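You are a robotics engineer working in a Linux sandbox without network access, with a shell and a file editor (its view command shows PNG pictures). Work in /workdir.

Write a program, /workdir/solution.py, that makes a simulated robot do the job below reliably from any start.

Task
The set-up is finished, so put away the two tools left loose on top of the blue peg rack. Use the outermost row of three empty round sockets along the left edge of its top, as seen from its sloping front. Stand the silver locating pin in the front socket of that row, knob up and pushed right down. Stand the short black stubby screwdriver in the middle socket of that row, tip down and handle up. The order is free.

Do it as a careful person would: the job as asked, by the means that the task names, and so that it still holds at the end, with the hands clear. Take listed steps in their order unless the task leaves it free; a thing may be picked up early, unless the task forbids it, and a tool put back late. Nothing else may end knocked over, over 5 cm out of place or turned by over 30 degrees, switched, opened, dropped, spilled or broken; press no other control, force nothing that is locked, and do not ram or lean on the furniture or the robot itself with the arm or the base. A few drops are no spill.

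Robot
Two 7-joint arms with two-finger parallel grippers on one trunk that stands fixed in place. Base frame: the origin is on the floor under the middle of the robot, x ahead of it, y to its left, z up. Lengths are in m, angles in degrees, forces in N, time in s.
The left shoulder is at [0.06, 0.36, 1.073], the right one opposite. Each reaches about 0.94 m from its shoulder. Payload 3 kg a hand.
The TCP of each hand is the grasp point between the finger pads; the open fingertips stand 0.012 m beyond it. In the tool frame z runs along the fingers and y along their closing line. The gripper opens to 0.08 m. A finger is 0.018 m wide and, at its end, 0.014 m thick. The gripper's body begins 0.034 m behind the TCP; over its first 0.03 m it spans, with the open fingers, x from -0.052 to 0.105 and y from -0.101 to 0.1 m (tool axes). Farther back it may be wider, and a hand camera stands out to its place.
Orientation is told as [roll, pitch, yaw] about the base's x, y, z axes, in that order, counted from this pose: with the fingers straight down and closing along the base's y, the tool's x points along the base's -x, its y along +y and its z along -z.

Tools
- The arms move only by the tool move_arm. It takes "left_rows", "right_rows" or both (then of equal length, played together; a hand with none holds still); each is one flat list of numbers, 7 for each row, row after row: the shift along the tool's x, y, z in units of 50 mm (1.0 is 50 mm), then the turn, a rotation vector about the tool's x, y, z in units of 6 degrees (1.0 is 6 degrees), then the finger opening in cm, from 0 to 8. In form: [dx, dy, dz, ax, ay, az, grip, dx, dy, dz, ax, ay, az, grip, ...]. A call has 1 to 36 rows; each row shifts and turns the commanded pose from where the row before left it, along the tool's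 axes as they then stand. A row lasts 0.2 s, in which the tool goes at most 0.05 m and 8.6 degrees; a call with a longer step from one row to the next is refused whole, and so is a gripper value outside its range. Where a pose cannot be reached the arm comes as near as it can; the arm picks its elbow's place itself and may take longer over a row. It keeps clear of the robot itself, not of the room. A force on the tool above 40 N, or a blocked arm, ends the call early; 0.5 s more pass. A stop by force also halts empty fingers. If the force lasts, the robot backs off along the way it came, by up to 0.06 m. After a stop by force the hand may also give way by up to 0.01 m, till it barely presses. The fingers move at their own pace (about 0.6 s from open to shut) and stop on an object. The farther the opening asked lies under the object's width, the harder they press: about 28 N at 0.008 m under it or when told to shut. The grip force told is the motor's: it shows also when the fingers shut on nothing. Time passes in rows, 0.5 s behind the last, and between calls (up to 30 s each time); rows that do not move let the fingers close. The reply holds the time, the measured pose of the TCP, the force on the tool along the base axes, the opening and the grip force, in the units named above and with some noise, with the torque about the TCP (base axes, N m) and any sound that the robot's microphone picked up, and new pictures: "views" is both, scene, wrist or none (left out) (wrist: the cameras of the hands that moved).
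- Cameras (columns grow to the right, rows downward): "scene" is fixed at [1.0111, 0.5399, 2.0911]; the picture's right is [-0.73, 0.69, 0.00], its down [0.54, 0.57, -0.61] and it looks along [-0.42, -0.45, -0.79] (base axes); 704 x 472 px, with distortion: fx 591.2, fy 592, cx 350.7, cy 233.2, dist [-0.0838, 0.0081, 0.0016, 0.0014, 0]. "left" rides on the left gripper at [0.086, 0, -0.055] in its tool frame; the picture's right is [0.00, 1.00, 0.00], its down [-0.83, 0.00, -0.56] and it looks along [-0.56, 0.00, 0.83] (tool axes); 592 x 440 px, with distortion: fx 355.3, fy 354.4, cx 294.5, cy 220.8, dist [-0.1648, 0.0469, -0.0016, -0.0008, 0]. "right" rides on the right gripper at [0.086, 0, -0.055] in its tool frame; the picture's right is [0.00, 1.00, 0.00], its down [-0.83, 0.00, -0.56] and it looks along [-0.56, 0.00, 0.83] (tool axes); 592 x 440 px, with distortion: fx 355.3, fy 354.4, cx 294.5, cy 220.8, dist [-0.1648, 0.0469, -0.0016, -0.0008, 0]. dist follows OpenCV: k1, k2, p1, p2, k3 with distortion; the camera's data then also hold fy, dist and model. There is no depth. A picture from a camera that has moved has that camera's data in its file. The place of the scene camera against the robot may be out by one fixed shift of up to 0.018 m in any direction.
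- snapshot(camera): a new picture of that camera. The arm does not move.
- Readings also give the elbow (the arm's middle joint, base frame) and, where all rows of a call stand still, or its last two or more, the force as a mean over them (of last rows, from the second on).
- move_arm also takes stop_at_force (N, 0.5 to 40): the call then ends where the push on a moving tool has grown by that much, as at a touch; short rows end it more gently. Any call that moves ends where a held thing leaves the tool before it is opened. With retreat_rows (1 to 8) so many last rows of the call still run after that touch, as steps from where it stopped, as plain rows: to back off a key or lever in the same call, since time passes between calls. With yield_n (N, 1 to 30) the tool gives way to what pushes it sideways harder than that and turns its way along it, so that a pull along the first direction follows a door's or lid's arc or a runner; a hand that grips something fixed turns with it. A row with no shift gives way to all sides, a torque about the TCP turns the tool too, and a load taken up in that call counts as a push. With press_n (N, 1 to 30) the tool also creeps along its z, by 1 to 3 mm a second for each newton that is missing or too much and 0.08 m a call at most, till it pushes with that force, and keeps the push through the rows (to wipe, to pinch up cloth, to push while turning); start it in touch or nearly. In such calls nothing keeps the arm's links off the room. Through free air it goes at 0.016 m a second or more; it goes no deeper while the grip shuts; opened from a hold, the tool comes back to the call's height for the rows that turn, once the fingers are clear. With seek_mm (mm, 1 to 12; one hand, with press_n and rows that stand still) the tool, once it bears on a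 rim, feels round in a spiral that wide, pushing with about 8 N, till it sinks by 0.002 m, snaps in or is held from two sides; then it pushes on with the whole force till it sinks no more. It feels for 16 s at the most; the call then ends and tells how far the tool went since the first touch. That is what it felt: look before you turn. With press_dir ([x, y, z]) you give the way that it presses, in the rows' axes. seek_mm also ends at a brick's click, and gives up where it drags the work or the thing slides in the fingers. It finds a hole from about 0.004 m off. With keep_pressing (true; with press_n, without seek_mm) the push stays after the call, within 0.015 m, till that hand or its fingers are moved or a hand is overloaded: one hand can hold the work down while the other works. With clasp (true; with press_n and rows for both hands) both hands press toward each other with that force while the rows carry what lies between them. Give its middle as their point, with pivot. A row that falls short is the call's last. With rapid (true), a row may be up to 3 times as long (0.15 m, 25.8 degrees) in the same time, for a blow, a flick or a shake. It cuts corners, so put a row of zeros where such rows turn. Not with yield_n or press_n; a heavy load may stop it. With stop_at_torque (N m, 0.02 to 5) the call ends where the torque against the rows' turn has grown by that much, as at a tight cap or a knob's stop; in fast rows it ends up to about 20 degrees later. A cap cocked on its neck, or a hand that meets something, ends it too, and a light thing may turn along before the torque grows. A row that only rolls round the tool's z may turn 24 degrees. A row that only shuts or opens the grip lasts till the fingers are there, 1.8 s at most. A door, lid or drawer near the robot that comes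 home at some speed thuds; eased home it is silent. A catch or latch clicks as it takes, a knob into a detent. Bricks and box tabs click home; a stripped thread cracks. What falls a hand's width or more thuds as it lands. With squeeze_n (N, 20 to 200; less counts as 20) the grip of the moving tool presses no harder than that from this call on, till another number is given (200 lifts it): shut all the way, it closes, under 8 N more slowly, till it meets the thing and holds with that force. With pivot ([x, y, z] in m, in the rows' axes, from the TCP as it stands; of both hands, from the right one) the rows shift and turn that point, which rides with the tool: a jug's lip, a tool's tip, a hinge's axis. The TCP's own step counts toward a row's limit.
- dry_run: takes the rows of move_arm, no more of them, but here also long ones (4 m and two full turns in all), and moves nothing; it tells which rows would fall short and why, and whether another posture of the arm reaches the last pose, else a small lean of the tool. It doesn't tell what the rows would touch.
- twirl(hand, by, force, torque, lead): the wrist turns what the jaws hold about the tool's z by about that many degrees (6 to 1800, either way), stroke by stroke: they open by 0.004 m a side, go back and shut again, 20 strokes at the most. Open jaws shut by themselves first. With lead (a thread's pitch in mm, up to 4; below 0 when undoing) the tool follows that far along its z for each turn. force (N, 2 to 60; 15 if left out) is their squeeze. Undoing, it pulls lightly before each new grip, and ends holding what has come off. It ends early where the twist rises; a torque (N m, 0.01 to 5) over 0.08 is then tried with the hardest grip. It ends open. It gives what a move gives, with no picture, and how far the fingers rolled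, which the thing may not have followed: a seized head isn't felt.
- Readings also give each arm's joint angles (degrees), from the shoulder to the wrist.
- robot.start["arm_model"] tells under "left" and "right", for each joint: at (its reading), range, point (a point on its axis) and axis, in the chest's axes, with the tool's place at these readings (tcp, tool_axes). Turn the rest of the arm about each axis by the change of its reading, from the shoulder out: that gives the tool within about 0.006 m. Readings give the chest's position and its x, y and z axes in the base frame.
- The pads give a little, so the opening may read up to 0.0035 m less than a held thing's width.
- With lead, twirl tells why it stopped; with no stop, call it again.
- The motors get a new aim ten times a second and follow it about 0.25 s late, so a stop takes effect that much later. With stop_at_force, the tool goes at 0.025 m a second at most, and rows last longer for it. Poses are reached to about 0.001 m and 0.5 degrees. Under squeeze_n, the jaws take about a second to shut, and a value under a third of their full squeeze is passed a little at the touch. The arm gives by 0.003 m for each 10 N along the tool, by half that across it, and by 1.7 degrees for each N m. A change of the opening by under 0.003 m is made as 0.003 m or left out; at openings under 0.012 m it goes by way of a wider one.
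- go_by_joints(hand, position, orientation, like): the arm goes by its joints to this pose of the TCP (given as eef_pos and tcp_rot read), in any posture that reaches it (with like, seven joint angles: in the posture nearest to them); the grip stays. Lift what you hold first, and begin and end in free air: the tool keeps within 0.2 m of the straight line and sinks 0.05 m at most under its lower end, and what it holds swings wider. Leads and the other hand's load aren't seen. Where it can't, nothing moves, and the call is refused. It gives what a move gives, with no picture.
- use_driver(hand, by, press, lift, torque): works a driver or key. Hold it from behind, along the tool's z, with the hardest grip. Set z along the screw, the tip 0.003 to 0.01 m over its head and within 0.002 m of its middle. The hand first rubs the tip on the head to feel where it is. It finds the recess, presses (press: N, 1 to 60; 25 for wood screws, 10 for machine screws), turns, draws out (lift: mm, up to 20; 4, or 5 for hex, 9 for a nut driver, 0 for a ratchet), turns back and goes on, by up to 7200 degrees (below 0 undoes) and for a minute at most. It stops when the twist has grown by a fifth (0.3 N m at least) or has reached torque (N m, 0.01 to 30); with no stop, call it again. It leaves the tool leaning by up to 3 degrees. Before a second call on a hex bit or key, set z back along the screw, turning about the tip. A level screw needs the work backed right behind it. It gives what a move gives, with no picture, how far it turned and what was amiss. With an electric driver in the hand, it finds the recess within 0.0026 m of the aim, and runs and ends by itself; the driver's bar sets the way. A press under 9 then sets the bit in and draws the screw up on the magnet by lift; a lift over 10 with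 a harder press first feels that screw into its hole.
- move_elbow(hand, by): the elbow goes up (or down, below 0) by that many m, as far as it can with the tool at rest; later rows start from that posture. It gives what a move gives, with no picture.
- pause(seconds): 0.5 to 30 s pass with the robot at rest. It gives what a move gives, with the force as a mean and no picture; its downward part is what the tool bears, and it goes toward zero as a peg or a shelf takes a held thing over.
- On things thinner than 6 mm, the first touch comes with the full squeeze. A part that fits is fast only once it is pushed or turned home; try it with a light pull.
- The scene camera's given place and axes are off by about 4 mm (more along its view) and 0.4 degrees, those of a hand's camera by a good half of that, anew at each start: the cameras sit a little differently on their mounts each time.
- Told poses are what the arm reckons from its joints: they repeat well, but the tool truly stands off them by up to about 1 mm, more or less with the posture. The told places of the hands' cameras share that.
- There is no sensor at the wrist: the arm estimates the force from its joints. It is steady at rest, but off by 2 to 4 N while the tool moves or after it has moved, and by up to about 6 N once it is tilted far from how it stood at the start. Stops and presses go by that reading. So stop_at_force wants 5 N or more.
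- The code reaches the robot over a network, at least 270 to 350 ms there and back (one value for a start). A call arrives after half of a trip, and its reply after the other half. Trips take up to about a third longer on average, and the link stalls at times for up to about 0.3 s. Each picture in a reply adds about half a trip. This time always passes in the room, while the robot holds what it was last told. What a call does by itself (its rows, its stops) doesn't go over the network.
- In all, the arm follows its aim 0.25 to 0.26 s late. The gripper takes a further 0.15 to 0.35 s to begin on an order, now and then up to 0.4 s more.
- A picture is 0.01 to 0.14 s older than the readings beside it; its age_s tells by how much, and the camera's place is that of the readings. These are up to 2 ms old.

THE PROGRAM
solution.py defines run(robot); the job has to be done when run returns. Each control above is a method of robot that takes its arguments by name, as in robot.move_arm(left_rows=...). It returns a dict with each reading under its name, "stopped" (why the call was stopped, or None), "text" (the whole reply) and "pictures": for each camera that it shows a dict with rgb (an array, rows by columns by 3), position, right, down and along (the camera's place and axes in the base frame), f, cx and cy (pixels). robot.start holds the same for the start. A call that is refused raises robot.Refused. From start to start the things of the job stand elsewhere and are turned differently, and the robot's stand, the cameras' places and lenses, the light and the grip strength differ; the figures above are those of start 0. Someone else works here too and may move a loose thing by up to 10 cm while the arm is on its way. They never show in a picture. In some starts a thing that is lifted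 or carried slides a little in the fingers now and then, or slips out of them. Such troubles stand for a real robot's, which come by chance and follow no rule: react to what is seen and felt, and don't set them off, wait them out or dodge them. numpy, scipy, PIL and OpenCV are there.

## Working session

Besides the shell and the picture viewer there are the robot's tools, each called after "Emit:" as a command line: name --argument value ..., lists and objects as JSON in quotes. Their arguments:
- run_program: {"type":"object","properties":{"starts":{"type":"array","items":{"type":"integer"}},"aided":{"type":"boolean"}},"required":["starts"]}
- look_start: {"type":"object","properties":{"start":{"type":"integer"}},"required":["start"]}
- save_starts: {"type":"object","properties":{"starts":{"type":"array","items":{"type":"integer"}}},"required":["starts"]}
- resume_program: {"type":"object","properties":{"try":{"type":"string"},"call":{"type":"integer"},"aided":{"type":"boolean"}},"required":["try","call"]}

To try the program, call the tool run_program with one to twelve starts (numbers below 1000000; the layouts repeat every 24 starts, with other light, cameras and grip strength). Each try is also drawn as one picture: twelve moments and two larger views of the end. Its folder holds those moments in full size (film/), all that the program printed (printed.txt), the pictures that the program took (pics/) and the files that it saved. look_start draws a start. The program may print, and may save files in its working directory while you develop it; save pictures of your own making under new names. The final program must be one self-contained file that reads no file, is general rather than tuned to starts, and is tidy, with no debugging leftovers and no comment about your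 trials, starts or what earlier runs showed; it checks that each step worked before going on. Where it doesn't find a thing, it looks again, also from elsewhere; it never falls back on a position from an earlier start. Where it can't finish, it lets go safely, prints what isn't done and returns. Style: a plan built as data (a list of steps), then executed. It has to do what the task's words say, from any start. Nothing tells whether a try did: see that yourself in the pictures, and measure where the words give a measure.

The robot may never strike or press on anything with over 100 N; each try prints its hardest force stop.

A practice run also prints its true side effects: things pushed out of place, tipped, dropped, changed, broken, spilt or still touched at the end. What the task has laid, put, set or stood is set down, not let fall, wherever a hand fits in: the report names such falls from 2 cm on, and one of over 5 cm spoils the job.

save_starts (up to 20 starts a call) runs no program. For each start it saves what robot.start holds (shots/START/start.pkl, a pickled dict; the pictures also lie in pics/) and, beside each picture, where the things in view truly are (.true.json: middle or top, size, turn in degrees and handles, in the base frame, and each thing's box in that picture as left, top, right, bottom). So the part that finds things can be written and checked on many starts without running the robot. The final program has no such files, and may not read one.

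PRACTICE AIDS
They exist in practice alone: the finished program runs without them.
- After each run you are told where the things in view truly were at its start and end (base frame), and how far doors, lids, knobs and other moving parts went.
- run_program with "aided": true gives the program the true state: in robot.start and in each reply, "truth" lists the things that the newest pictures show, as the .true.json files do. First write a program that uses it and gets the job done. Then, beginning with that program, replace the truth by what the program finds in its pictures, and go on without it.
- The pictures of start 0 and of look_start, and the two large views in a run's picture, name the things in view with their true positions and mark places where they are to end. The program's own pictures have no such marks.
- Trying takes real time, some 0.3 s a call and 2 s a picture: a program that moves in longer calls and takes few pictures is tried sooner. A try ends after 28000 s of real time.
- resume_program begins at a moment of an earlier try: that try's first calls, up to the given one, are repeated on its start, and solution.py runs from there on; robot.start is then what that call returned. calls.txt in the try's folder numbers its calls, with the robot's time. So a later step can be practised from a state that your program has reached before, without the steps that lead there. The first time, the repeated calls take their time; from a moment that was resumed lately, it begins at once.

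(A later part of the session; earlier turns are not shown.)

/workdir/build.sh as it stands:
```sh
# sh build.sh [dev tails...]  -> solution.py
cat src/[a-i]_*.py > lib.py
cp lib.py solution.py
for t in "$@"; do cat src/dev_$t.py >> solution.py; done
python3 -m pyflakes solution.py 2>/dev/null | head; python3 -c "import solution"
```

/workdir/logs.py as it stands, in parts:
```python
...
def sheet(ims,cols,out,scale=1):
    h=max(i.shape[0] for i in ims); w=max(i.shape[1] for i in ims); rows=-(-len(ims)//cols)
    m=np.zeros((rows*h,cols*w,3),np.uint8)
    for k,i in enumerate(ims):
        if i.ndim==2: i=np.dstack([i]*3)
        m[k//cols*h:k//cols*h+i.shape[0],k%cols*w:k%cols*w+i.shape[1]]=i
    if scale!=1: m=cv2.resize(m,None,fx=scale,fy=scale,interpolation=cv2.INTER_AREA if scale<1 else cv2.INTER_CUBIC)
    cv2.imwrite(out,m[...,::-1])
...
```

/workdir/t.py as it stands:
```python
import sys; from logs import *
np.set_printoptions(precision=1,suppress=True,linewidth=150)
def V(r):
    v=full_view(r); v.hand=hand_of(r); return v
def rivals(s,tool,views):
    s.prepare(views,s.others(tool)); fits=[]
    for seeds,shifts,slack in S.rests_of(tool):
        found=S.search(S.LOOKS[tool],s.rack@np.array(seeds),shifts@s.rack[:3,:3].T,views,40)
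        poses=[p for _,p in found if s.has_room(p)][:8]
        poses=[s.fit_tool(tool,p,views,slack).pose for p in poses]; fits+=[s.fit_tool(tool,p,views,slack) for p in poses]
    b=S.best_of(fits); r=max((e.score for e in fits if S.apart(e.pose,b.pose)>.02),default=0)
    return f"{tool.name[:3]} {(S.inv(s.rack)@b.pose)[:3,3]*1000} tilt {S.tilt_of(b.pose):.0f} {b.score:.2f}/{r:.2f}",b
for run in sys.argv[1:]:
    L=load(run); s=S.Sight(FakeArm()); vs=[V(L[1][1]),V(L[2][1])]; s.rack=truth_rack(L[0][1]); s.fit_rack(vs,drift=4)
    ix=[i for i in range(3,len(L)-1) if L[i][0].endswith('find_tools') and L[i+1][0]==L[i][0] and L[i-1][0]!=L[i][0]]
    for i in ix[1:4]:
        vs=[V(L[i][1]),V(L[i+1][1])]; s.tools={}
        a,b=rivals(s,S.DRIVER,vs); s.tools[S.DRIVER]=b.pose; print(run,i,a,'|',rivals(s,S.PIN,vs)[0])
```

Emit:
run_program --starts '[121,132,133,135,136,137]' --aided false

```text
start 121: the program ran to its end; ended at 210 s after 100 calls; force stops 0; side effects: none; picture: runs/042_start121/film.png
truly, at the start (base frame, m): aluminium locating pin middle [0.691, 0.109, 1.084], turned -27.0 degrees; front end socket top [0.651, 0.1, 1.024], turned -90.0 degrees; stubby screwdriver middle [0.792, 0.089, 1.066], turned -141.0 degrees; centre end socket top [0.751, 0.1, 1.024], turned -90.0 degrees; black tube clamp screw middle [0.509, -0.116, 1.33], turned to 0.0 degrees (shut -540.0, open 4680.0); black tube clamp screw middle [0.524, -0.195, 1.334], turned to 0.0 degrees (shut -360.0, open 4860.0); black tube clamp head middle [0.517, -0.123, 1.194], turned to -0.0 degrees (shut -166.0, open 174.0); black tube clamp head middle [0.528, -0.198, 1.197], turned to -0.0 degrees (shut -169.0, open 171.0); black tube clamp screw middle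 [0.517, -0.305, 1.331], turned to 0.0 degrees (shut -630.0, open 4590.0); black tube clamp pad middle [0.52, -0.125, 1.154], slid to 0.0 (shut -0.007, open 0.053); black tube clamp pad middle [0.53, -0.199, 1.158], slid to 0.0 (shut -0.005, open 0.054); black tube clamp head middle [0.522, -0.304, 1.196], turned to 0.0 degrees (shut -170.0, open 170.0); black tube clamp arm middle [0.644, -0.101, 1.201], slid to 0.0 (shut -0.083, open 0.087); black tube clamp arm middle [0.657, -0.2, 1.201], slid to 0.0 (shut -0.073, open 0.097); black tube clamp pad middle [0.524, -0.304, 1.155], slid to 0.0 (shut -0.008, open 0.052); black tube clamp screw middle [0.518, -0.391, 1.329], turned to 0.0 degrees (shut -810.0, open 4410.0)
truly, at the end (base frame, m): aluminium locating pin middle [0.651, 0.1, 1.06], turned -27.0 degrees; front end socket top [0.651, 0.1, 1.024], turned -90.0 degrees; stubby screwdriver middle [0.736, 0.096, 1.072], turned 101.0 degrees; centre end socket top [0.751, 0.1, 1.024], turned -90.0 degrees; black tube clamp screw middle [0.509, -0.116, 1.33], turned to 0.0 degrees (shut -540.0, open 4680.0); black tube clamp screw middle [0.524, -0.195, 1.334], turned to 0.0 degrees (shut -360.0, open 4860.0); black tube clamp head middle [0.517, -0.123, 1.194], turned to -0.0 degrees (shut -166.0, open 174.0); black tube clamp head middle [0.528, -0.198, 1.197], turned to -0.0 degrees (shut -169.0, open 171.0); black tube clamp screw middle [0.517, -0.305, 1.331], turned to 0.0 degrees (shut -630.0, open 4590.0); locking bolt head middle [0.651, 0.0, 1.097], turned to -0.0 degrees (shut 0.0, open 360.0); black tube clamp pad middle [0.52, -0.125, 1.154], slid to 0.0 (shut -0.007, open 0.053); locking bolt head middle [0.751, 0.0, 1.097], turned to -0.0 degrees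 (shut 0.0, open 360.0); black tube clamp pad middle [0.53, -0.199, 1.158], slid to 0.0 (shut -0.005, open 0.054); black tube clamp arm middle [0.644, -0.101, 1.201], slid to 0.0 (shut -0.083, open 0.087); locking bolt middle [0.651, 0.0, 1.051], turned -60.0 degrees; black tube clamp head middle [0.522, -0.304, 1.196], turned to 0.0 degrees (shut -170.0, open 170.0)
truly, parts that move: black tube clamp screw turns from -540 (shut) to 4680 (open) degrees: 0 at the start, 0 to 0 on the way, 0 at the end; black tube clamp screw turns from -360 (shut) to 4860 (open) degrees: 0 at the start, 0 to 0 on the way, 0 at the end; black tube clamp head turns from -166 (shut) to 174 (open) degrees: -0 at the start, -0 to -0 on the way, -0 at the end; black tube clamp head turns from -169 (shut) to 171 (open) degrees: -0 at the start, -0 to -0 on the way, -0 at the end; black tube clamp screw turns from -630 (shut) to 4590 (open) degrees: 0 at the start, 0 to 0 on the way, 0 at the end; black tube clamp pad slides from -7 (shut) to 53 (open) mm: 0 at the start, 0 to 0 on the way, 0 at the end; black tube clamp pad slides from -5 (shut) to 54 (open) mm: 0 at the start, 0 to 0 on the way, 0 at the end; black tube clamp head turns from -170 (shut) to 170 (open) degrees: 0 at the start, 0 to 0 on the way, 0 at the end
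Done: the pin and the screwdriver stand in their sockets.

start 132: the program ran to its end; ended at 260 s after 133 calls; force stops 0; side effects: none; picture: runs/042_start132/film.png
truly, at the start (base frame, m): aluminium locating pin middle [0.707, 0.158, 1.084], turned -41.0 degrees; front end socket top [0.601, 0.2, 1.024], turned -90.0 degrees; stubby screwdriver middle [0.82, 0.218, 1.066], turned 99.0 degrees; centre end socket top [0.701, 0.2, 1.024], turned -90.0 degrees; black tube clamp screw middle [0.459, -0.016, 1.33], turned to 0.0 degrees (shut -540.0, open 4680.0); black tube clamp screw middle [0.474, -0.095, 1.334], turned to 0.0 degrees (shut -360.0, open 4860.0); black tube clamp head middle [0.467, -0.023, 1.194], turned to -0.0 degrees (shut -166.0, open 174.0); black tube clamp screw middle [0.467, -0.205, 1.331], turned to 0.0 degrees (shut -630.0, open 4590.0); black tube clamp head middle [0.478, -0.098, 1.197], turned to -0.0 degrees (shut -169.0, open 171.0); black tube clamp pad middle [0.47, -0.025, 1.154], slid to 0.0 (shut -0.007, open 0.053); black tube clamp pad middle [0.48, -0.099, 1.158], slid to 0.0 (shut -0.005, open 0.054); black tube clamp head middle [0.472, -0.204, 1.196], turned to 0.0 degrees (shut -170.0, open 170.0); black tube clamp screw middle [0.468, -0.291, 1.329], turned to 0.0 degrees (shut -810.0, open 4410.0); black tube clamp pad middle [0.474, -0.204, 1.155], slid to 0.0 (shut -0.008, open 0.052); black tube clamp arm middle [0.594, -0.001, 1.201], slid to 0.0 (shut -0.083, open 0.087); black tube clamp arm middle [0.607, -0.1, 1.201], slid to 0.0 (shut -0.073, open 0.097)
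truly, at the end (base frame, m): aluminium locating pin middle [0.601, 0.2, 1.06], turned -40.0 degrees; front end socket top [0.601, 0.2, 1.024], turned -90.0 degrees; stubby screwdriver middle [0.687, 0.196, 1.072], turned 93.0 degrees; centre end socket top [0.701, 0.2, 1.024], turned -90.0 degrees; black tube clamp screw middle [0.459, -0.016, 1.33], turned to 0.0 degrees (shut -540.0, open 4680.0); black tube clamp screw middle [0.474, -0.095, 1.334], turned to 0.0 degrees (shut -360.0, open 4860.0); locking bolt head middle [0.601, 0.1, 1.097], turned to -0.0 degrees (shut 0.0, open 360.0); locking bolt head middle [0.701, 0.1, 1.097], turned to -0.0 degrees (shut 0.0, open 360.0); black tube clamp arm middle [0.594, -0.001, 1.201], slid to 0.0 (shut -0.083, open 0.087); locking bolt middle [0.601, 0.1, 1.051], turned -60.0 degrees; black tube clamp middle [0.596, -0.001, 1.124], turned -80.0 degrees; black tube clamp head middle [0.467, -0.023, 1.194], turned to -0.0 degrees (shut -166.0, open 174.0); black tube clamp screw middle [0.467, -0.205, 1.331], turned to 0.0 degrees (shut -630.0, open 4590.0); locking bolt middle [0.701, 0.1, 1.051], turned -60.0 degrees; black tube clamp head middle [0.478, -0.098, 1.197], turned to -0.0 degrees (shut -169.0, open 171.0); black tube clamp head middle [0.73, -0.009, 1.2], turned to -0.0 degrees (shut -168.0, open 172.0)
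truly, parts that move: black tube clamp screw turns from -540 (shut) to 4680 (open) degrees: 0 at the start, 0 to 0 on the way, 0 at the end; black tube clamp screw turns from -360 (shut) to 4860 (open) degrees: 0 at the start, 0 to 0 on the way, 0 at the end; black tube clamp head turns from -166 (shut) to 174 (open) degrees: -0 at the start, -0 to -0 on the way, -0 at the end; black tube clamp screw turns from -630 (shut) to 4590 (open) degrees: 0 at the start, 0 to 0 on the way, 0 at the end; black tube clamp head turns from -169 (shut) to 171 (open) degrees: -0 at the start, -0 to -0 on the way, -0 at the end; black tube clamp pad slides from -7 (shut) to 53 (open) mm: 0 at the start, 0 to 0 on the way, 0 at the end; black tube clamp pad slides from -5 (shut) to 54 (open) mm: 0 at the start, 0 to 0 on the way, 0 at the end; black tube clamp head turns from -170 (shut) to 170 (open) degrees: 0 at the start, 0 to 0 on the way, 0 at the end
Not yet the screwdriver stood in the middle socket: stopped in row 6 (left hand): the held thing left the tool; the commanded pose is now the measured one
Done: the pin and the screwdriver stand in their sockets.

start 133: the program ran to its end; ended at 300 s after 144 calls; force stops 0; side effects: none; picture: runs/042_start133/film.png
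truly, at the start (base frame, m): aluminium locating pin middle [0.694, 0.178, 1.084], turned 29.0 degrees; front end socket top [0.651, 0.15, 1.024], turned -90.0 degrees; stubby screwdriver middle [0.816, 0.135, 1.066], turned -106.0 degrees; centre end socket top [0.751, 0.15, 1.024], turned -90.0 degrees; black tube clamp screw middle [0.509, -0.066, 1.33], turned to 0.0 degrees (shut -540.0, open 4680.0); black tube clamp screw middle [0.524, -0.145, 1.334], turned to 0.0 degrees (shut -360.0, open 4860.0); black tube clamp head middle [0.517, -0.073, 1.194], turned to -0.0 degrees (shut -166.0, open 174.0); black tube clamp head middle [0.528, -0.148, 1.197], turned to -0.0 degrees (shut -169.0, open 171.0); black tube clamp pad middle [0.52, -0.075, 1.154], slid to 0.0 (shut -0.007, open 0.053); black tube clamp pad middle [0.53, -0.149, 1.158], slid to 0.0 (shut -0.005, open 0.054); black tube clamp screw middle [0.517, -0.255, 1.331], turned to 0.0 degrees (shut -630.0, open 4590.0); black tube clamp arm middle [0.644, -0.051, 1.201], slid to 0.0 (shut -0.083, open 0.087); black tube clamp head middle [0.522, -0.254, 1.196], turned to 0.0 degrees (shut -170.0, open 170.0); black tube clamp pad middle [0.524, -0.254, 1.155], slid to 0.0 (shut -0.008, open 0.052); black tube clamp arm middle [0.657, -0.15, 1.201], slid to 0.0 (shut -0.073, open 0.097); black tube clamp middle [0.646, -0.051, 1.124], turned -80.0 degrees
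truly, at the end (base frame, m): aluminium locating pin middle [0.651, 0.15, 1.06], turned 29.0 degrees; front end socket top [0.651, 0.15, 1.024], turned -90.0 degrees; stubby screwdriver middle [0.741, 0.141, 1.072], turned -37.0 degrees; centre end socket top [0.751, 0.15, 1.024], turned -90.0 degrees; black tube clamp screw middle [0.509, -0.066, 1.33], turned to 0.0 degrees (shut -540.0, open 4680.0); black tube clamp screw middle [0.524, -0.145, 1.334], turned to 0.0 degrees (shut -360.0, open 4860.0); locking bolt head middle [0.651, 0.05, 1.097], turned to -0.0 degrees (shut 0.0, open 360.0); black tube clamp head middle [0.517, -0.073, 1.194], turned to -0.0 degrees (shut -166.0, open 174.0); locking bolt head middle [0.751, 0.05, 1.097], turned to -0.0 degrees (shut 0.0, open 360.0); black tube clamp head middle [0.528, -0.148, 1.197], turned to -0.0 degrees (shut -169.0, open 171.0); black tube clamp arm middle [0.644, -0.051, 1.201], slid to 0.0 (shut -0.083, open 0.087); black tube clamp pad middle [0.52, -0.075, 1.154], slid to 0.0 (shut -0.007, open 0.053); locking bolt middle [0.651, 0.05, 1.051], turned -60.0 degrees; black tube clamp middle [0.646, -0.051, 1.124], turned -80.0 degrees; locking bolt middle [0.751, 0.05, 1.051], turned -60.0 degrees; black tube clamp pad middle [0.53, -0.149, 1.158], slid to 0.0 (shut -0.005, open 0.054)
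truly, parts that move: black tube clamp screw turns from -540 (shut) to 4680 (open) degrees: 0 at the start, 0 to 0 on the way, 0 at the end; black tube clamp screw turns from -360 (shut) to 4860 (open) degrees: 0 at the start, 0 to 0 on the way, 0 at the end; black tube clamp head turns from -166 (shut) to 174 (open) degrees: -0 at the start, -0 to -0 on the way, -0 at the end; black tube clamp head turns from -169 (shut) to 171 (open) degrees: -0 at the start, -0 to -0 on the way, -0 at the end; black tube clamp pad slides from -7 (shut) to 53 (open) mm: 0 at the start, 0 to 0 on the way, 0 at the end; black tube clamp pad slides from -5 (shut) to 54 (open) mm: 0 at the start, 0 to 0 on the way, 0 at the end; black tube clamp screw turns from -630 (shut) to 4590 (open) degrees: 0 at the start, 0 to 0 on the way, 0 at the end; black tube clamp arm slides from -83 (shut) to 87 (open) mm: 0 at the start, 0 to 0 on the way, 0 at the end
Not yet the screwdriver stood in the middle socket: stopped in row 21 (left hand): the held thing left the tool; the commanded pose is now the measured one
Done: the pin and the screwdriver stand in their sockets.

start 135: the program ran to its end; ended at 607 s after 240 calls; force stops 2, the hardest at 46 N; side effects: none; picture: runs/042_start135/film.png
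truly, at the start (base frame, m): aluminium locating pin middle [0.719, 0.16, 1.084], turned 21.0 degrees; front end socket top [0.651, 0.15, 1.024], turned -90.0 degrees; stubby screwdriver middle [0.808, 0.146, 1.066], turned 77.0 degrees; centre end socket top [0.751, 0.15, 1.024], turned -90.0 degrees; black tube clamp screw middle [0.509, -0.066, 1.33], turned to 0.0 degrees (shut -540.0, open 4680.0); black tube clamp screw middle [0.524, -0.145, 1.334], turned to 0.0 degrees (shut -360.0, open 4860.0); black tube clamp head middle [0.517, -0.073, 1.194], turned to -0.0 degrees (shut -166.0, open 174.0); black tube clamp screw middle [0.517, -0.255, 1.331], turned to 0.0 degrees (shut -630.0, open 4590.0); black tube clamp head middle [0.528, -0.148, 1.197], turned to -0.0 degrees (shut -169.0, open 171.0); black tube clamp pad middle [0.52, -0.075, 1.154], slid to 0.0 (shut -0.007, open 0.053); black tube clamp pad middle [0.53, -0.149, 1.158], slid to 0.0 (shut -0.005, open 0.054); black tube clamp head middle [0.522, -0.254, 1.196], turned to 0.0 degrees (shut -170.0, open 170.0); black tube clamp screw middle [0.518, -0.341, 1.329], turned to 0.0 degrees (shut -810.0, open 4410.0); black tube clamp pad middle [0.524, -0.254, 1.155], slid to 0.0 (shut -0.008, open 0.052); black tube clamp arm middle [0.644, -0.051, 1.201], slid to 0.0 (shut -0.083, open 0.087); black tube clamp arm middle [0.657, -0.15, 1.201], slid to 0.0 (shut -0.073, open 0.097)
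truly, at the end (base frame, m): aluminium locating pin middle [0.651, 0.15, 1.06], turned 80.0 degrees; front end socket top [0.651, 0.15, 1.024], turned -90.0 degrees; stubby screwdriver middle [0.736, 0.145, 1.072], turned 105.0 degrees; centre end socket top [0.751, 0.15, 1.024], turned -90.0 degrees; black tube clamp screw middle [0.509, -0.066, 1.33], turned to 0.0 degrees (shut -540.0, open 4680.0); black tube clamp screw middle [0.524, -0.145, 1.334], turned to 0.0 degrees (shut -360.0, open 4860.0); locking bolt head middle [0.651, 0.05, 1.097], turned to -0.0 degrees (shut 0.0, open 360.0); black tube clamp head middle [0.517, -0.073, 1.194], turned to -0.0 degrees (shut -166.0, open 174.0); locking bolt head middle [0.751, 0.05, 1.097], turned to -0.0 degrees (shut 0.0, open 360.0); black tube clamp screw middle [0.517, -0.255, 1.331], turned to 0.0 degrees (shut -630.0, open 4590.0); black tube clamp arm middle [0.644, -0.051, 1.201], slid to 0.0 (shut -0.083, open 0.087); black tube clamp head middle [0.528, -0.148, 1.197], turned to -0.0 degrees (shut -169.0, open 171.0); locking bolt middle [0.651, 0.05, 1.051], turned -60.0 degrees; black tube clamp middle [0.646, -0.051, 1.124], turned -80.0 degrees; black tube clamp pad middle [0.52, -0.075, 1.154], slid to 0.0 (shut -0.007, open 0.053); locking bolt middle [0.751, 0.05, 1.051], turned -60.0 degrees
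truly, parts that move: black tube clamp screw turns from -540 (shut) to 4680 (open) degrees: 0 at the start, 0 to 0 on the way, 0 at the end; black tube clamp screw turns from -360 (shut) to 4860 (open) degrees: 0 at the start, 0 to 0 on the way, 0 at the end; black tube clamp head turns from -166 (shut) to 174 (open) degrees: -0 at the start, -0 to -0 on the way, -0 at the end; black tube clamp screw turns from -630 (shut) to 4590 (open) degrees: 0 at the start, 0 to 0 on the way, 0 at the end; black tube clamp head turns from -169 (shut) to 171 (open) degrees: -0 at the start, -0 to -0 on the way, -0 at the end; black tube clamp pad slides from -7 (shut) to 53 (open) mm: 0 at the start, 0 to 0 on the way, 0 at the end; black tube clamp pad slides from -5 (shut) to 54 (open) mm: 0 at the start, 0 to 0 on the way, 0 at the end; black tube clamp head turns from -170 (shut) to 170 (open) degrees: 0 at the start, 0 to 0 on the way, 0 at the end
Not yet the screwdriver stood in the middle socket: the screwdriver is no longer where it was
Not yet the screwdriver stood in the middle socket: the hand cannot bring the screwdriver to its socket
Not yet the screwdriver stood in the middle socket: the hand cannot bring the screwdriver to its socket
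Not yet the screwdriver stood in the middle socket: the fingers met something on the way to the screwdriver
Not yet the screwdriver stood in the middle socket: the hand cannot bring the screwdriver to its socket
Not yet the screwdriver stood in the middle socket: the fingers met something on the way to the screwdriver
Not yet the screwdriver stood in the middle socket: the fingers met something on the way to the screwdriver
Not yet the screwdriver stood in the middle socket: the fingers met something on the way to the screwdriver
Not yet the screwdriver stood in the middle socket: stopped in row 3 (left hand): the force on the tool passed its limit at 42 N (the readings are from after the stop); the commanded pose is now the measured one
Done: the pin and the screwdriver stand in their sockets.

start 136: the program ran to its end; ended at 210 s after 97 calls; force stops 0; side effects: none; picture: runs/042_start136/film.png
truly, at the start (base frame, m): aluminium locating pin middle [0.828, 0.194, 1.084], turned 96.0 degrees; front end socket top [0.601, 0.2, 1.024], turned -90.0 degrees; stubby screwdriver middle [0.636, 0.184, 1.066], turned -123.0 degrees; centre end socket top [0.701, 0.2, 1.024], turned -90.0 degrees; black tube clamp screw middle [0.459, -0.016, 1.33], turned to 0.0 degrees (shut -540.0, open 4680.0); black tube clamp screw middle [0.474, -0.095, 1.334], turned to 0.0 degrees (shut -360.0, open 4860.0); black tube clamp head middle [0.467, -0.023, 1.194], turned to -0.0 degrees (shut -166.0, open 174.0); black tube clamp screw middle [0.467, -0.205, 1.331], turned to 0.0 degrees (shut -630.0, open 4590.0); black tube clamp head middle [0.478, -0.098, 1.197], turned to -0.0 degrees (shut -169.0, open 171.0); black tube clamp pad middle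 [0.47, -0.025, 1.154], slid to 0.0 (shut -0.007, open 0.053); black tube clamp pad middle [0.48, -0.099, 1.158], slid to 0.0 (shut -0.005, open 0.054); black tube clamp head middle [0.472, -0.204, 1.196], turned to 0.0 degrees (shut -170.0, open 170.0); black tube clamp screw middle [0.468, -0.291, 1.329], turned to 0.0 degrees (shut -810.0, open 4410.0); black tube clamp pad middle [0.474, -0.204, 1.155], slid to 0.0 (shut -0.008, open 0.052); black tube clamp arm middle [0.594, -0.001, 1.201], slid to 0.0 (shut -0.083, open 0.087); black tube clamp arm middle [0.607, -0.1, 1.201], slid to 0.0 (shut -0.073, open 0.097)
truly, at the end (base frame, m): aluminium locating pin middle [0.601, 0.2, 1.06], turned 65.0 degrees; front end socket top [0.601, 0.2, 1.024], turned -90.0 degrees; stubby screwdriver middle [0.684, 0.193, 1.072], turned 146.0 degrees; centre end socket top [0.701, 0.2, 1.024], turned -90.0 degrees; black tube clamp screw middle [0.459, -0.016, 1.33], turned to 0.0 degrees (shut -540.0, open 4680.0); black tube clamp screw middle [0.474, -0.095, 1.334], turned to 0.0 degrees (shut -360.0, open 4860.0); locking bolt head middle [0.601, 0.1, 1.097], turned to -0.0 degrees (shut 0.0, open 360.0); locking bolt head middle [0.701, 0.1, 1.097], turned to -0.0 degrees (shut 0.0, open 360.0); black tube clamp arm middle [0.594, -0.001, 1.201], slid to 0.0 (shut -0.083, open 0.087); locking bolt middle [0.601, 0.1, 1.051], turned -60.0 degrees; black tube clamp head middle [0.467, -0.023, 1.194], turned to -0.0 degrees (shut -166.0, open 174.0); black tube clamp middle [0.596, -0.001, 1.124], turned -80.0 degrees; black tube clamp screw middle [0.467, -0.205, 1.331], turned to 0.0 degrees (shut -630.0, open 4590.0); black tube clamp head middle [0.478, -0.098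, 1.197], turned to -0.0 degrees (shut -169.0, open 171.0); locking bolt middle [0.701, 0.1, 1.051], turned -60.0 degrees; black tube clamp head middle [0.73, -0.009, 1.2], turned to -0.0 degrees (shut -168.0, open 172.0)
truly, parts that move: black tube clamp screw turns from -540 (shut) to 4680 (open) degrees: 0 at the start, 0 to 0 on the way, 0 at the end; black tube clamp screw turns from -360 (shut) to 4860 (open) degrees: 0 at the start, 0 to 0 on the way, 0 at the end; black tube clamp head turns from -166 (shut) to 174 (open) degrees: -0 at the start, -0 to -0 on the way, -0 at the end; black tube clamp screw turns from -630 (shut) to 4590 (open) degrees: 0 at the start, 0 to 0 on the way, 0 at the end; black tube clamp head turns from -169 (shut) to 171 (open) degrees: -0 at the start, -0 to -0 on the way, -0 at the end; black tube clamp pad slides from -7 (shut) to 53 (open) mm: 0 at the start, 0 to 0 on the way, 0 at the end; black tube clamp pad slides from -5 (shut) to 54 (open) mm: 0 at the start, 0 to 0 on the way, 0 at the end; black tube clamp head turns from -170 (shut) to 170 (open) degrees: 0 at the start, 0 to 0 on the way, 0 at the end
Not yet the screwdriver stood in the middle socket: the screwdriver is no longer where it was
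Done: the pin and the screwdriver stand in their sockets.

start 137: the program ran to its end; ended at 237 s after 116 calls; force stops 0; side effects: none; picture: runs/042_start137/film.png
truly, at the start (base frame, m): aluminium locating pin middle [0.683, 0.209, 1.084], turned -70.0 degrees; front end socket top [0.651, 0.2, 1.024], turned -90.0 degrees; stubby screwdriver middle [0.84, 0.189, 1.066], turned 114.0 degrees; centre end socket top [0.751, 0.2, 1.024], turned -90.0 degrees; black tube clamp screw middle [0.509, -0.016, 1.33], turned to 0.0 degrees (shut -540.0, open 4680.0); black tube clamp screw middle [0.524, -0.095, 1.334], turned to 0.0 degrees (shut -360.0, open 4860.0); black tube clamp screw middle [0.517, -0.205, 1.331], turned to 0.0 degrees (shut -630.0, open 4590.0); black tube clamp head middle [0.517, -0.023, 1.194], turned to -0.0 degrees (shut -166.0, open 174.0); black tube clamp head middle [0.528, -0.098, 1.197], turned to -0.0 degrees (shut -169.0, open 171.0); black tube clamp pad middle [0.52, -0.025, 1.154], slid to 0.0 (shut -0.007, open 0.053); black tube clamp pad middle [0.53, -0.099, 1.158], slid to 0.0 (shut -0.005, open 0.054); black tube clamp head middle [0.522, -0.204, 1.196], turned to 0.0 degrees (shut -170.0, open 170.0); black tube clamp screw middle [0.518, -0.291, 1.329], turned to 0.0 degrees (shut -810.0, open 4410.0); black tube clamp pad middle [0.524, -0.204, 1.155], slid to 0.0 (shut -0.008, open 0.052); black tube clamp arm middle [0.644, -0.001, 1.201], slid to 0.0 (shut -0.083, open 0.087); locking bolt head middle [0.651, 0.1, 1.097], turned to -0.0 degrees (shut 0.0, open 360.0)
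truly, at the end (base frame, m): aluminium locating pin middle [0.651, 0.2, 1.06], turned -40.0 degrees; front end socket top [0.651, 0.2, 1.024], turned -90.0 degrees; stubby screwdriver middle [0.737, 0.197, 1.072], turned 62.0 degrees; centre end socket top [0.751, 0.2, 1.024], turned -90.0 degrees; locking bolt head middle [0.651, 0.1, 1.097], turned to -0.0 degrees (shut 0.0, open 360.0); black tube clamp screw middle [0.509, -0.016, 1.33], turned to 0.0 degrees (shut -540.0, open 4680.0); locking bolt head middle [0.751, 0.1, 1.097], turned to -0.0 degrees (shut 0.0, open 360.0); black tube clamp arm middle [0.644, -0.001, 1.201], slid to 0.0 (shut -0.083, open 0.087); locking bolt middle [0.651, 0.1, 1.051], turned -60.0 degrees; black tube clamp screw middle [0.524, -0.095, 1.334], turned to 0.0 degrees (shut -360.0, open 4860.0); black tube clamp middle [0.646, -0.001, 1.124], turned -80.0 degrees; locking bolt middle [0.751, 0.1, 1.051], turned -60.0 degrees; black tube clamp head middle [0.78, -0.009, 1.2], turned to -0.0 degrees (shut -168.0, open 172.0); black tube clamp pad middle [0.78, -0.01, 1.154], slid to 0.0 (shut -0.012, open 0.046); black tube clamp screw middle [0.779, -0.004, 1.33], turned to 0.0 degrees (shut -1080.0, open 4140.0); locking bolt head middle [0.751, 0.0, 1.097], turned to -0.0 degrees (shut 0.0, open 360.0)
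truly, parts that move: black tube clamp screw turns from -540 (shut) to 4680 (open) degrees: 0 at the start, 0 to 0 on the way, 0 at the end; black tube clamp screw turns from -360 (shut) to 4860 (open) degrees: 0 at the start, 0 to 0 on the way, 0 at the end; black tube clamp screw turns from -630 (shut) to 4590 (open) degrees: 0 at the start, 0 to 0 on the way, 0 at the end; black tube clamp head turns from -166 (shut) to 174 (open) degrees: -0 at the start, -0 to -0 on the way, -0 at the end; black tube clamp head turns from -169 (shut) to 171 (open) degrees: -0 at the start, -0 to -0 on the way, -0 at the end; black tube clamp pad slides from -7 (shut) to 53 (open) mm: 0 at the start, 0 to 0 on the way, 0 at the end; black tube clamp pad slides from -5 (shut) to 54 (open) mm: 0 at the start, 0 to 0 on the way, 0 at the end; black tube clamp head turns from -170 (shut) to 170 (open) degrees: 0 at the start, 0 to 0 on the way, 0 at the end
Not yet the screwdriver stood in the middle socket: the screwdriver is no longer where it was
Done: the pin and the screwdriver stand in their sockets.
```

View /workdir/runs/042_start135/film.png

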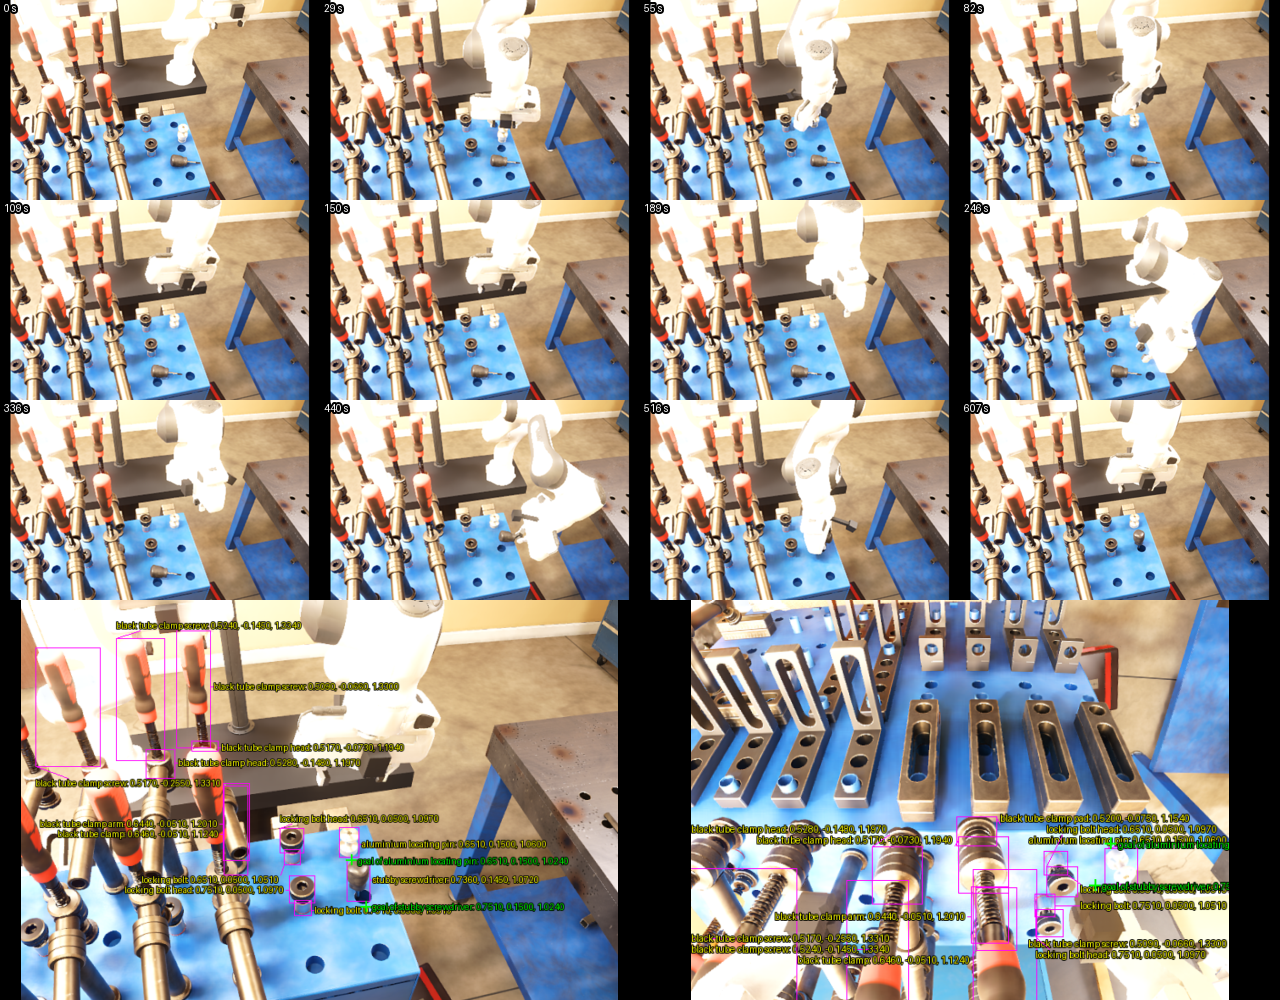

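```bash
cd /workdir; ls runs/042_start135 runs/042_start135/pics | head -120 | tr '\n' ' '; echo; cut -c1-150 runs/042_start135/calls.txt | sed -n 40,60p
```

```text
runs/042_start135: calls.txt film film.png pics printed.txt solution.py  runs/042_start135/pics: 000_left.json 000_left.png 000_right.json 000_right.png 000_scene.json 000_scene.png 004_left.json 004_left.png 008_left.json 008_left.png 013_left.json 013_left.png 021_left.json 021_left.png 025_left.json 025_left.png 035_left.json 035_left.png 045_left.json 045_left.png 051_left.json 051_left.png 059_left.json 059_left.png 063_left.json 063_left.png 068_left.json 068_left.png 072_left.json 072_left.png 077_left.json 077_left.png 081_left.json 081_left.png 086_left.json 086_left.png 096_left.json 096_left.png 100_left.json 100_left.png 105_left.json 105_left.png 108_left.json 108_left.png 114_left.json 114_left.png 124_left.json 124_left.png 127_left.json 127_left.png 132_left.json 132_left.png 142_left.json 142_left.png 145_left.json 145_left.png 150_left.json 150_left.png 160_left.json 160_left.png 163_left.json 163_left.png 168_left.json 168_left.png 182_left.json 182_left.png 185_left.json 185_left.png 190_left.json 190_left.png 206_left.json 206_left.png 213_left.json 213_left.png 216_left.json 216_left.png 220_left.json 220_left.png 234_left.json 234_left.png 238_left.json 238_left.png 244_left.json 244_left.png 248_left.json 248_left.png 250_left.json 250_left.png 276_left.json 276_left.png 280_left.json 280_left.png 
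40 96.7 s dry_run
41 99.2 s move_arm
42 99.5 s dry_run
43 102.0 s move_arm
44 103.5 s move_arm
45 103.8 s snapshot
46 104.4 s dry_run
47 109.1 s move_arm
48 109.5 s snapshot
49 118.6 s move_arm
50 118.9 s dry_run
51 123.8 s move_arm
52 124.2 s snapshot
53 124.7 s dry_run
54 129.4 s move_arm
55 129.8 s snapshot
56 138.8 s move_arm
57 139.2 s dry_run
58 143.8 s move_arm
59 144.2 s snapshot
60 144.8 s dry_run
```

```bash
cd /workdir && cp solution.py final_v1.py && sh build.sh log
```

```text
(no output)
```

Emit:
run_program --starts '[135]' --aided true

```text
start 135: the program ran to its end; ended at 222 s after 102 calls; force stops 0; side effects: none; picture: runs/043_start135/film.png
truly, at the start (base frame, m): aluminium locating pin middle [0.719, 0.16, 1.084], turned 21.0 degrees; front end socket top [0.651, 0.15, 1.024], turned -90.0 degrees; stubby screwdriver middle [0.808, 0.146, 1.066], turned 77.0 degrees; centre end socket top [0.751, 0.15, 1.024], turned -90.0 degrees; black tube clamp screw middle [0.509, -0.066, 1.33], turned to 0.0 degrees (shut -540.0, open 4680.0); black tube clamp screw middle [0.524, -0.145, 1.334], turned to 0.0 degrees (shut -360.0, open 4860.0); black tube clamp head middle [0.517, -0.073, 1.194], turned to -0.0 degrees (shut -166.0, open 174.0); black tube clamp screw middle [0.517, -0.255, 1.331], turned to 0.0 degrees (shut -630.0, open 4590.0); black tube clamp head middle [0.528, -0.148, 1.197], turned to -0.0 degrees (shut -169.0, open 171.0); black tube clamp pad middle [0.52, -0.075, 1.154], slid to 0.0 (shut -0.007, open 0.053); black tube clamp pad middle [0.53, -0.149, 1.158], slid to 0.0 (shut -0.005, open 0.054); black tube clamp head middle [0.522, -0.254, 1.196], turned to 0.0 degrees (shut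 -170.0, open 170.0); black tube clamp screw middle [0.518, -0.341, 1.329], turned to 0.0 degrees (shut -810.0, open 4410.0); black tube clamp pad middle [0.524, -0.254, 1.155], slid to 0.0 (shut -0.008, open 0.052); black tube clamp arm middle [0.644, -0.051, 1.201], slid to 0.0 (shut -0.083, open 0.087); black tube clamp arm middle [0.657, -0.15, 1.201], slid to 0.0 (shut -0.073, open 0.097)
truly, at the end (base frame, m): aluminium locating pin middle [0.651, 0.15, 1.06], turned 80.0 degrees; front end socket top [0.651, 0.15, 1.024], turned -90.0 degrees; stubby screwdriver middle [0.737, 0.146, 1.072], turned 88.0 degrees; centre end socket top [0.751, 0.15, 1.024], turned -90.0 degrees; black tube clamp screw middle [0.509, -0.066, 1.33], turned to 0.0 degrees (shut -540.0, open 4680.0); black tube clamp screw middle [0.524, -0.145, 1.334], turned to 0.0 degrees (shut -360.0, open 4860.0); locking bolt head middle [0.651, 0.05, 1.097], turned to -0.0 degrees (shut 0.0, open 360.0); black tube clamp head middle [0.517, -0.073, 1.194], turned to -0.0 degrees (shut -166.0, open 174.0); locking bolt head middle [0.751, 0.05, 1.097], turned to -0.0 degrees (shut 0.0, open 360.0); black tube clamp screw middle [0.517, -0.255, 1.331], turned to 0.0 degrees (shut -630.0, open 4590.0); black tube clamp arm middle [0.644, -0.051, 1.201], slid to 0.0 (shut -0.083, open 0.087); black tube clamp head middle [0.528, -0.148, 1.197], turned to -0.0 degrees (shut -169.0, open 171.0); locking bolt middle [0.651, 0.05, 1.051], turned -60.0 degrees; black tube clamp middle [0.646, -0.051, 1.124], turned -80.0 degrees; black tube clamp pad middle [0.52, -0.075, 1.154], slid to 0.0 (shut -0.007, open 0.053); locking bolt middle [0.751, 0.05, 1.051], turned -60.0 degrees
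truly, parts that move: black tube clamp screw turns from -540 (shut) to 4680 (open) degrees: 0 at the start, 0 to 0 on the way, 0 at the end; black tube clamp screw turns from -360 (shut) to 4860 (open) degrees: 0 at the start, 0 to 0 on the way, 0 at the end; black tube clamp head turns from -166 (shut) to 174 (open) degrees: -0 at the start, -0 to -0 on the way, -0 at the end; black tube clamp screw turns from -630 (shut) to 4590 (open) degrees: 0 at the start, 0 to 0 on the way, 0 at the end; black tube clamp head turns from -169 (shut) to 171 (open) degrees: -0 at the start, -0 to -0 on the way, -0 at the end; black tube clamp pad slides from -7 (shut) to 53 (open) mm: 0 at the start, 0 to 0 on the way, 0 at the end; black tube clamp pad slides from -5 (shut) to 54 (open) mm: 0 at the start, 0 to 0 on the way, 0 at the end; black tube clamp head turns from -170 (shut) to 170 (open) degrees: 0 at the start, 0 to 0 on the way, 0 at the end
Done: the pin and the screwdriver stand in their sockets.
```

```bash
cd /workdir && cut -c1-220 runs/043_start135/trace.txt
```

```text
[0 p0] __init__ None
[4 p2] find_tools scr [169.2  41.8   6.8] tilt 82.8 to 256 | pin [67.8 10.1 -0. ] tilt 0.6 to 344 scr2:0.46 pin2:0.44
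[4 p2] find_rack [ 650.6  149.5 1049.2] mount [-1.3 -0.4 -0.6]
[4 p2] choose 0.0 True [  0.   1. -15.] hold 42 
[11 p3] take w 0.0315 score 0.48
[12 p4] look_at_hold [-0.8 -0.7 42. ] pitch 0.1 roll 0.4 slid/kept 0.36/0.43
[14 p5] look_at_hold [-1.  -0.1 42.2] pitch 0.1 roll 0.4 slid/kept 0.45/0.44
[16 p5] correct_range -0.9 [-0.5 -0.4 -0.9] tilt 0.2 to 353
[18 p5] correct_range 0.9 [0.3 1.1 0.9] tilt 0.2 to 164
[20 p5] correct_range 0.5 [ 0.3 -0.7  0.5] tilt 0.3 to 153
[22 p5] enter_socket [ 0.5  0.3 -3.1] tilt 0.3 to 10
[27 p6] insert_pin [ -0.2  -0.5 -23.9] tilt 0.3 to 31 0.43
[34 p7] push_pin True felt 23.2 [ -0.2  -0.4 -22.7] tilt 0.4 to 216 0.47
[34 p7] choose 6.3 False [  -3.  -15. -102.] hold 75 [206.2  69.2   6.5] tilt 82.6 to 220
[41 p8] take w 0.0342 score 0.36
[46 p9] relay [204.   72.9   6.2] tilt 82.8 to 224
[46 p9] choose 0.3 True [  28.  -29. -136.] hold 74 
[53 p10] take w 0.0353 score 0.43
[54 p11] look_at_hold [48.2 -1.4 57.5] pitch 42.2 roll 1.2 slid/kept 0.35/0.35
[56 p12] look_at_hold [46.8 -1.5 57.8] pitch 42.0 roll 1.2 slid/kept 0.3/0.26
[58 p13] look_at_hold [46.7 -1.2 58.1] pitch 42.0 roll 0.9 slid/kept 0.28/0.26
[60 p13] correct_range -0.1 [ 95.8  -2.4 -25.5] tilt 2.4 to 207
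[60 p13] gauge_tip [46.8 -1.2 57.9] pitch 42.0 roll 0.9 slid/kept 0.28/0.26
[76 p13] lean_into_corner T[ 11.   -0.1 -25.6] rim[12.5 -0.3] lean[ 3.2 -0.4] F[12.2  0.7  0.5]
[87 p15] find_tools scr [ 90.9  -6.2 -25.7] tilt 3.4 to 200 | pin [ -0.3   0.2 -23.1] tilt 0.8 to 11 scr2:0.53 pin2:0.26
Done: the pin and the screwdriver stand in their sockets.
```

```bash
cd /workdir && python3 - <<'EOF'
from logs import *
import cv2, glob
names=['068','072','077','081','105','114','132','168','190','206','213','216']
ims=[]
for n in names:
    p=f'runs/042_start135/pics/{n}_left.png'
    im=cv2.imread(p)[:,:,::-1].copy(); cv2.putText(im,n,(10,30),0,1,(255,0,0),2); ims.append(im)
sheet(ims,4,'m.png',0.65)
EOF
awk '{printf "%s:%s:%s ", $1,$2,substr($4,1,4)}' runs/042_start135/calls.txt | cut -c 600-3600; cat runs/042_start135/pics/114_left.json | head -30 | tr -d '\n '; ls runs/042_start135/film
```

```text
ove 48:109.5:snap 49:118.6:move 50:118.9:dry_ 51:123.8:move 52:124.2:snap 53:124.7:dry_ 54:129.4:move 55:129.8:snap 56:138.8:move 57:139.2:dry_ 58:143.8:move 59:144.2:snap 60:144.8:dry_ 61:149.5:move 62:149.9:snap 63:168.4:dry_ 64:168.8:dry_ 65:174.2:move 66:174.5:snap 67:176.1:move 68:179.0:move 69:180.3:move 70:180.6:dry_ 71:183.1:move 72:183.5:dry_ 73:186.4:move 74:188.3:move 75:188.7:snap 76:189.3:dry_ 77:194.0:move 78:194.4:snap 79:203.2:move 80:203.7:dry_ 81:208.3:move 82:208.7:snap 83:209.3:dry_ 84:213.9:move 85:214.3:snap 86:231.1:dry_ 87:231.5:dry_ 88:236.6:move 89:236.9:snap 90:238.4:move 91:241.5:move 92:242.8:move 93:243.2:dry_ 94:245.7:move 95:246.0:dry_ 96:248.8:move 97:250.5:move 98:250.9:snap 99:251.5:dry_ 100:256.1:move 101:256.5:snap 102:274.6:dry_ 103:275.1:dry_ 104:280.4:move 105:280.7:snap 106:282.3:move 107:285.4:move 108:286.7:move 109:287.1:dry_ 110:289.6:move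 111:289.9:dry_ 112:292.8:move 113:294.7:move 114:295.1:snap 115:295.6:dry_ 116:300.3:move 117:300.7:snap 118:318.3:dry_ 119:318.7:dry_ 120:324.1:move 121:324.6:snap 122:326.0:move 123:329.1:move 124:330.3:move 125:330.7:dry_ 126:333.2:move 127:333.6:dry_ 128:336.4:move 129:338.5:move 130:338.9:snap 131:339.5:dry_ 132:344.2:move 133:344.6:snap 134:362.2:dry_ 135:362.6:dry_ 136:367.9:move 137:368.3:snap 138:369.8:move 139:372.9:move 140:374.2:move 141:375.7:move 142:377.1:move 143:378.6:move 144:380.0:move 145:380.4:dry_ 146:382.9:move 147:383.3:dry_ 148:391.0:move 149:392.7:move 150:393.1:snap 151:393.6:dry_ 152:398.3:move 153:398.6:snap 154:415.4:dry_ 155:415.9:dry_ 156:422.0:move 157:422.5:snap 158:423.9:move 159:427.2:move 160:428.6:move 161:430.1:move 162:431.4:move 163:432.7:move 164:434.2:move 165:435.7:move 166:436.1:dry_ 167:439.9:move 168:447.9:move 169:449.8:move 170:451.9:move 171:453.2:move 172:453.6:snap 173:454.2:dry_ 174:456.7:move 175:457.1:dry_ 176:464.4:move 177:466.4:move 178:466.8:snap 179:467.4:dry_ 180:472.1:move 181:472.4:snap 182:483.6:dry_ 183:483.9:dry_ 184:488.4:move 185:488.8:snap 186:490.2:move 187:493.1:move 188:494.4:move 189:496.6:move 190:498.1:move 191:498.7:dry_ 192:506.8:move 193:508.7:move 194:514.6:move 195:516.4:move 196:518.5:move 197:518.9:snap 198:519.5:dry_ 199:520.0:dry_ 200:527.7:move 201:528.0:snap 202:529.5:move 203:532.5:move 204:533.8:move 205:535.7:move 206:537.2:move 207:537.6:snap 208:540.2:dry_ 209:545.9:move 210:546.3:snap 211:550.3:move 212:550.7:snap 213:555.5:move 214:561.2:move 215:563.5:move 216:564.9:move 217:566.1:move 218:567.4:move 219:568.8:move 220:570.0:move 221:571.3:move 222:572.6:move 223:573.9:move 224:575.2:move 225:576.5:move 226:577.8:move 227:579.7:move 228:581.2:move 229:583.2:move 230:584.5:move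 231:592.6:move 232:593.0:dry_ 233:595.5:move 234:595.9:dry_ 235:598.9:move 236:600.5:move 237:600.9:snap 238:601.5:dry_ 239:606.1:move 240:606.6:snap 
{"position":[0.8223,0.2239,1.1156],"right":[0.9946,0.0729,0.0748],"down":[-0.037,-0.4244,0.9048],"along":[0.0976,-0.9026,-0.4193],"f":355.3,"cx":294.5,"cy":220.8,"fy":354.4,"dist":[-0.1648,0.0469,-0.0016,-0.0008,0],"model":"radial","age_s":0.026}00_0s.png
01_29s.png
02_55s.png
03_82s.png
04_109s.png
05_150s.png
06_189s.png
07_246s.png
08_336s.png
09_440s.png
10_516s.png
11_607s.png
```

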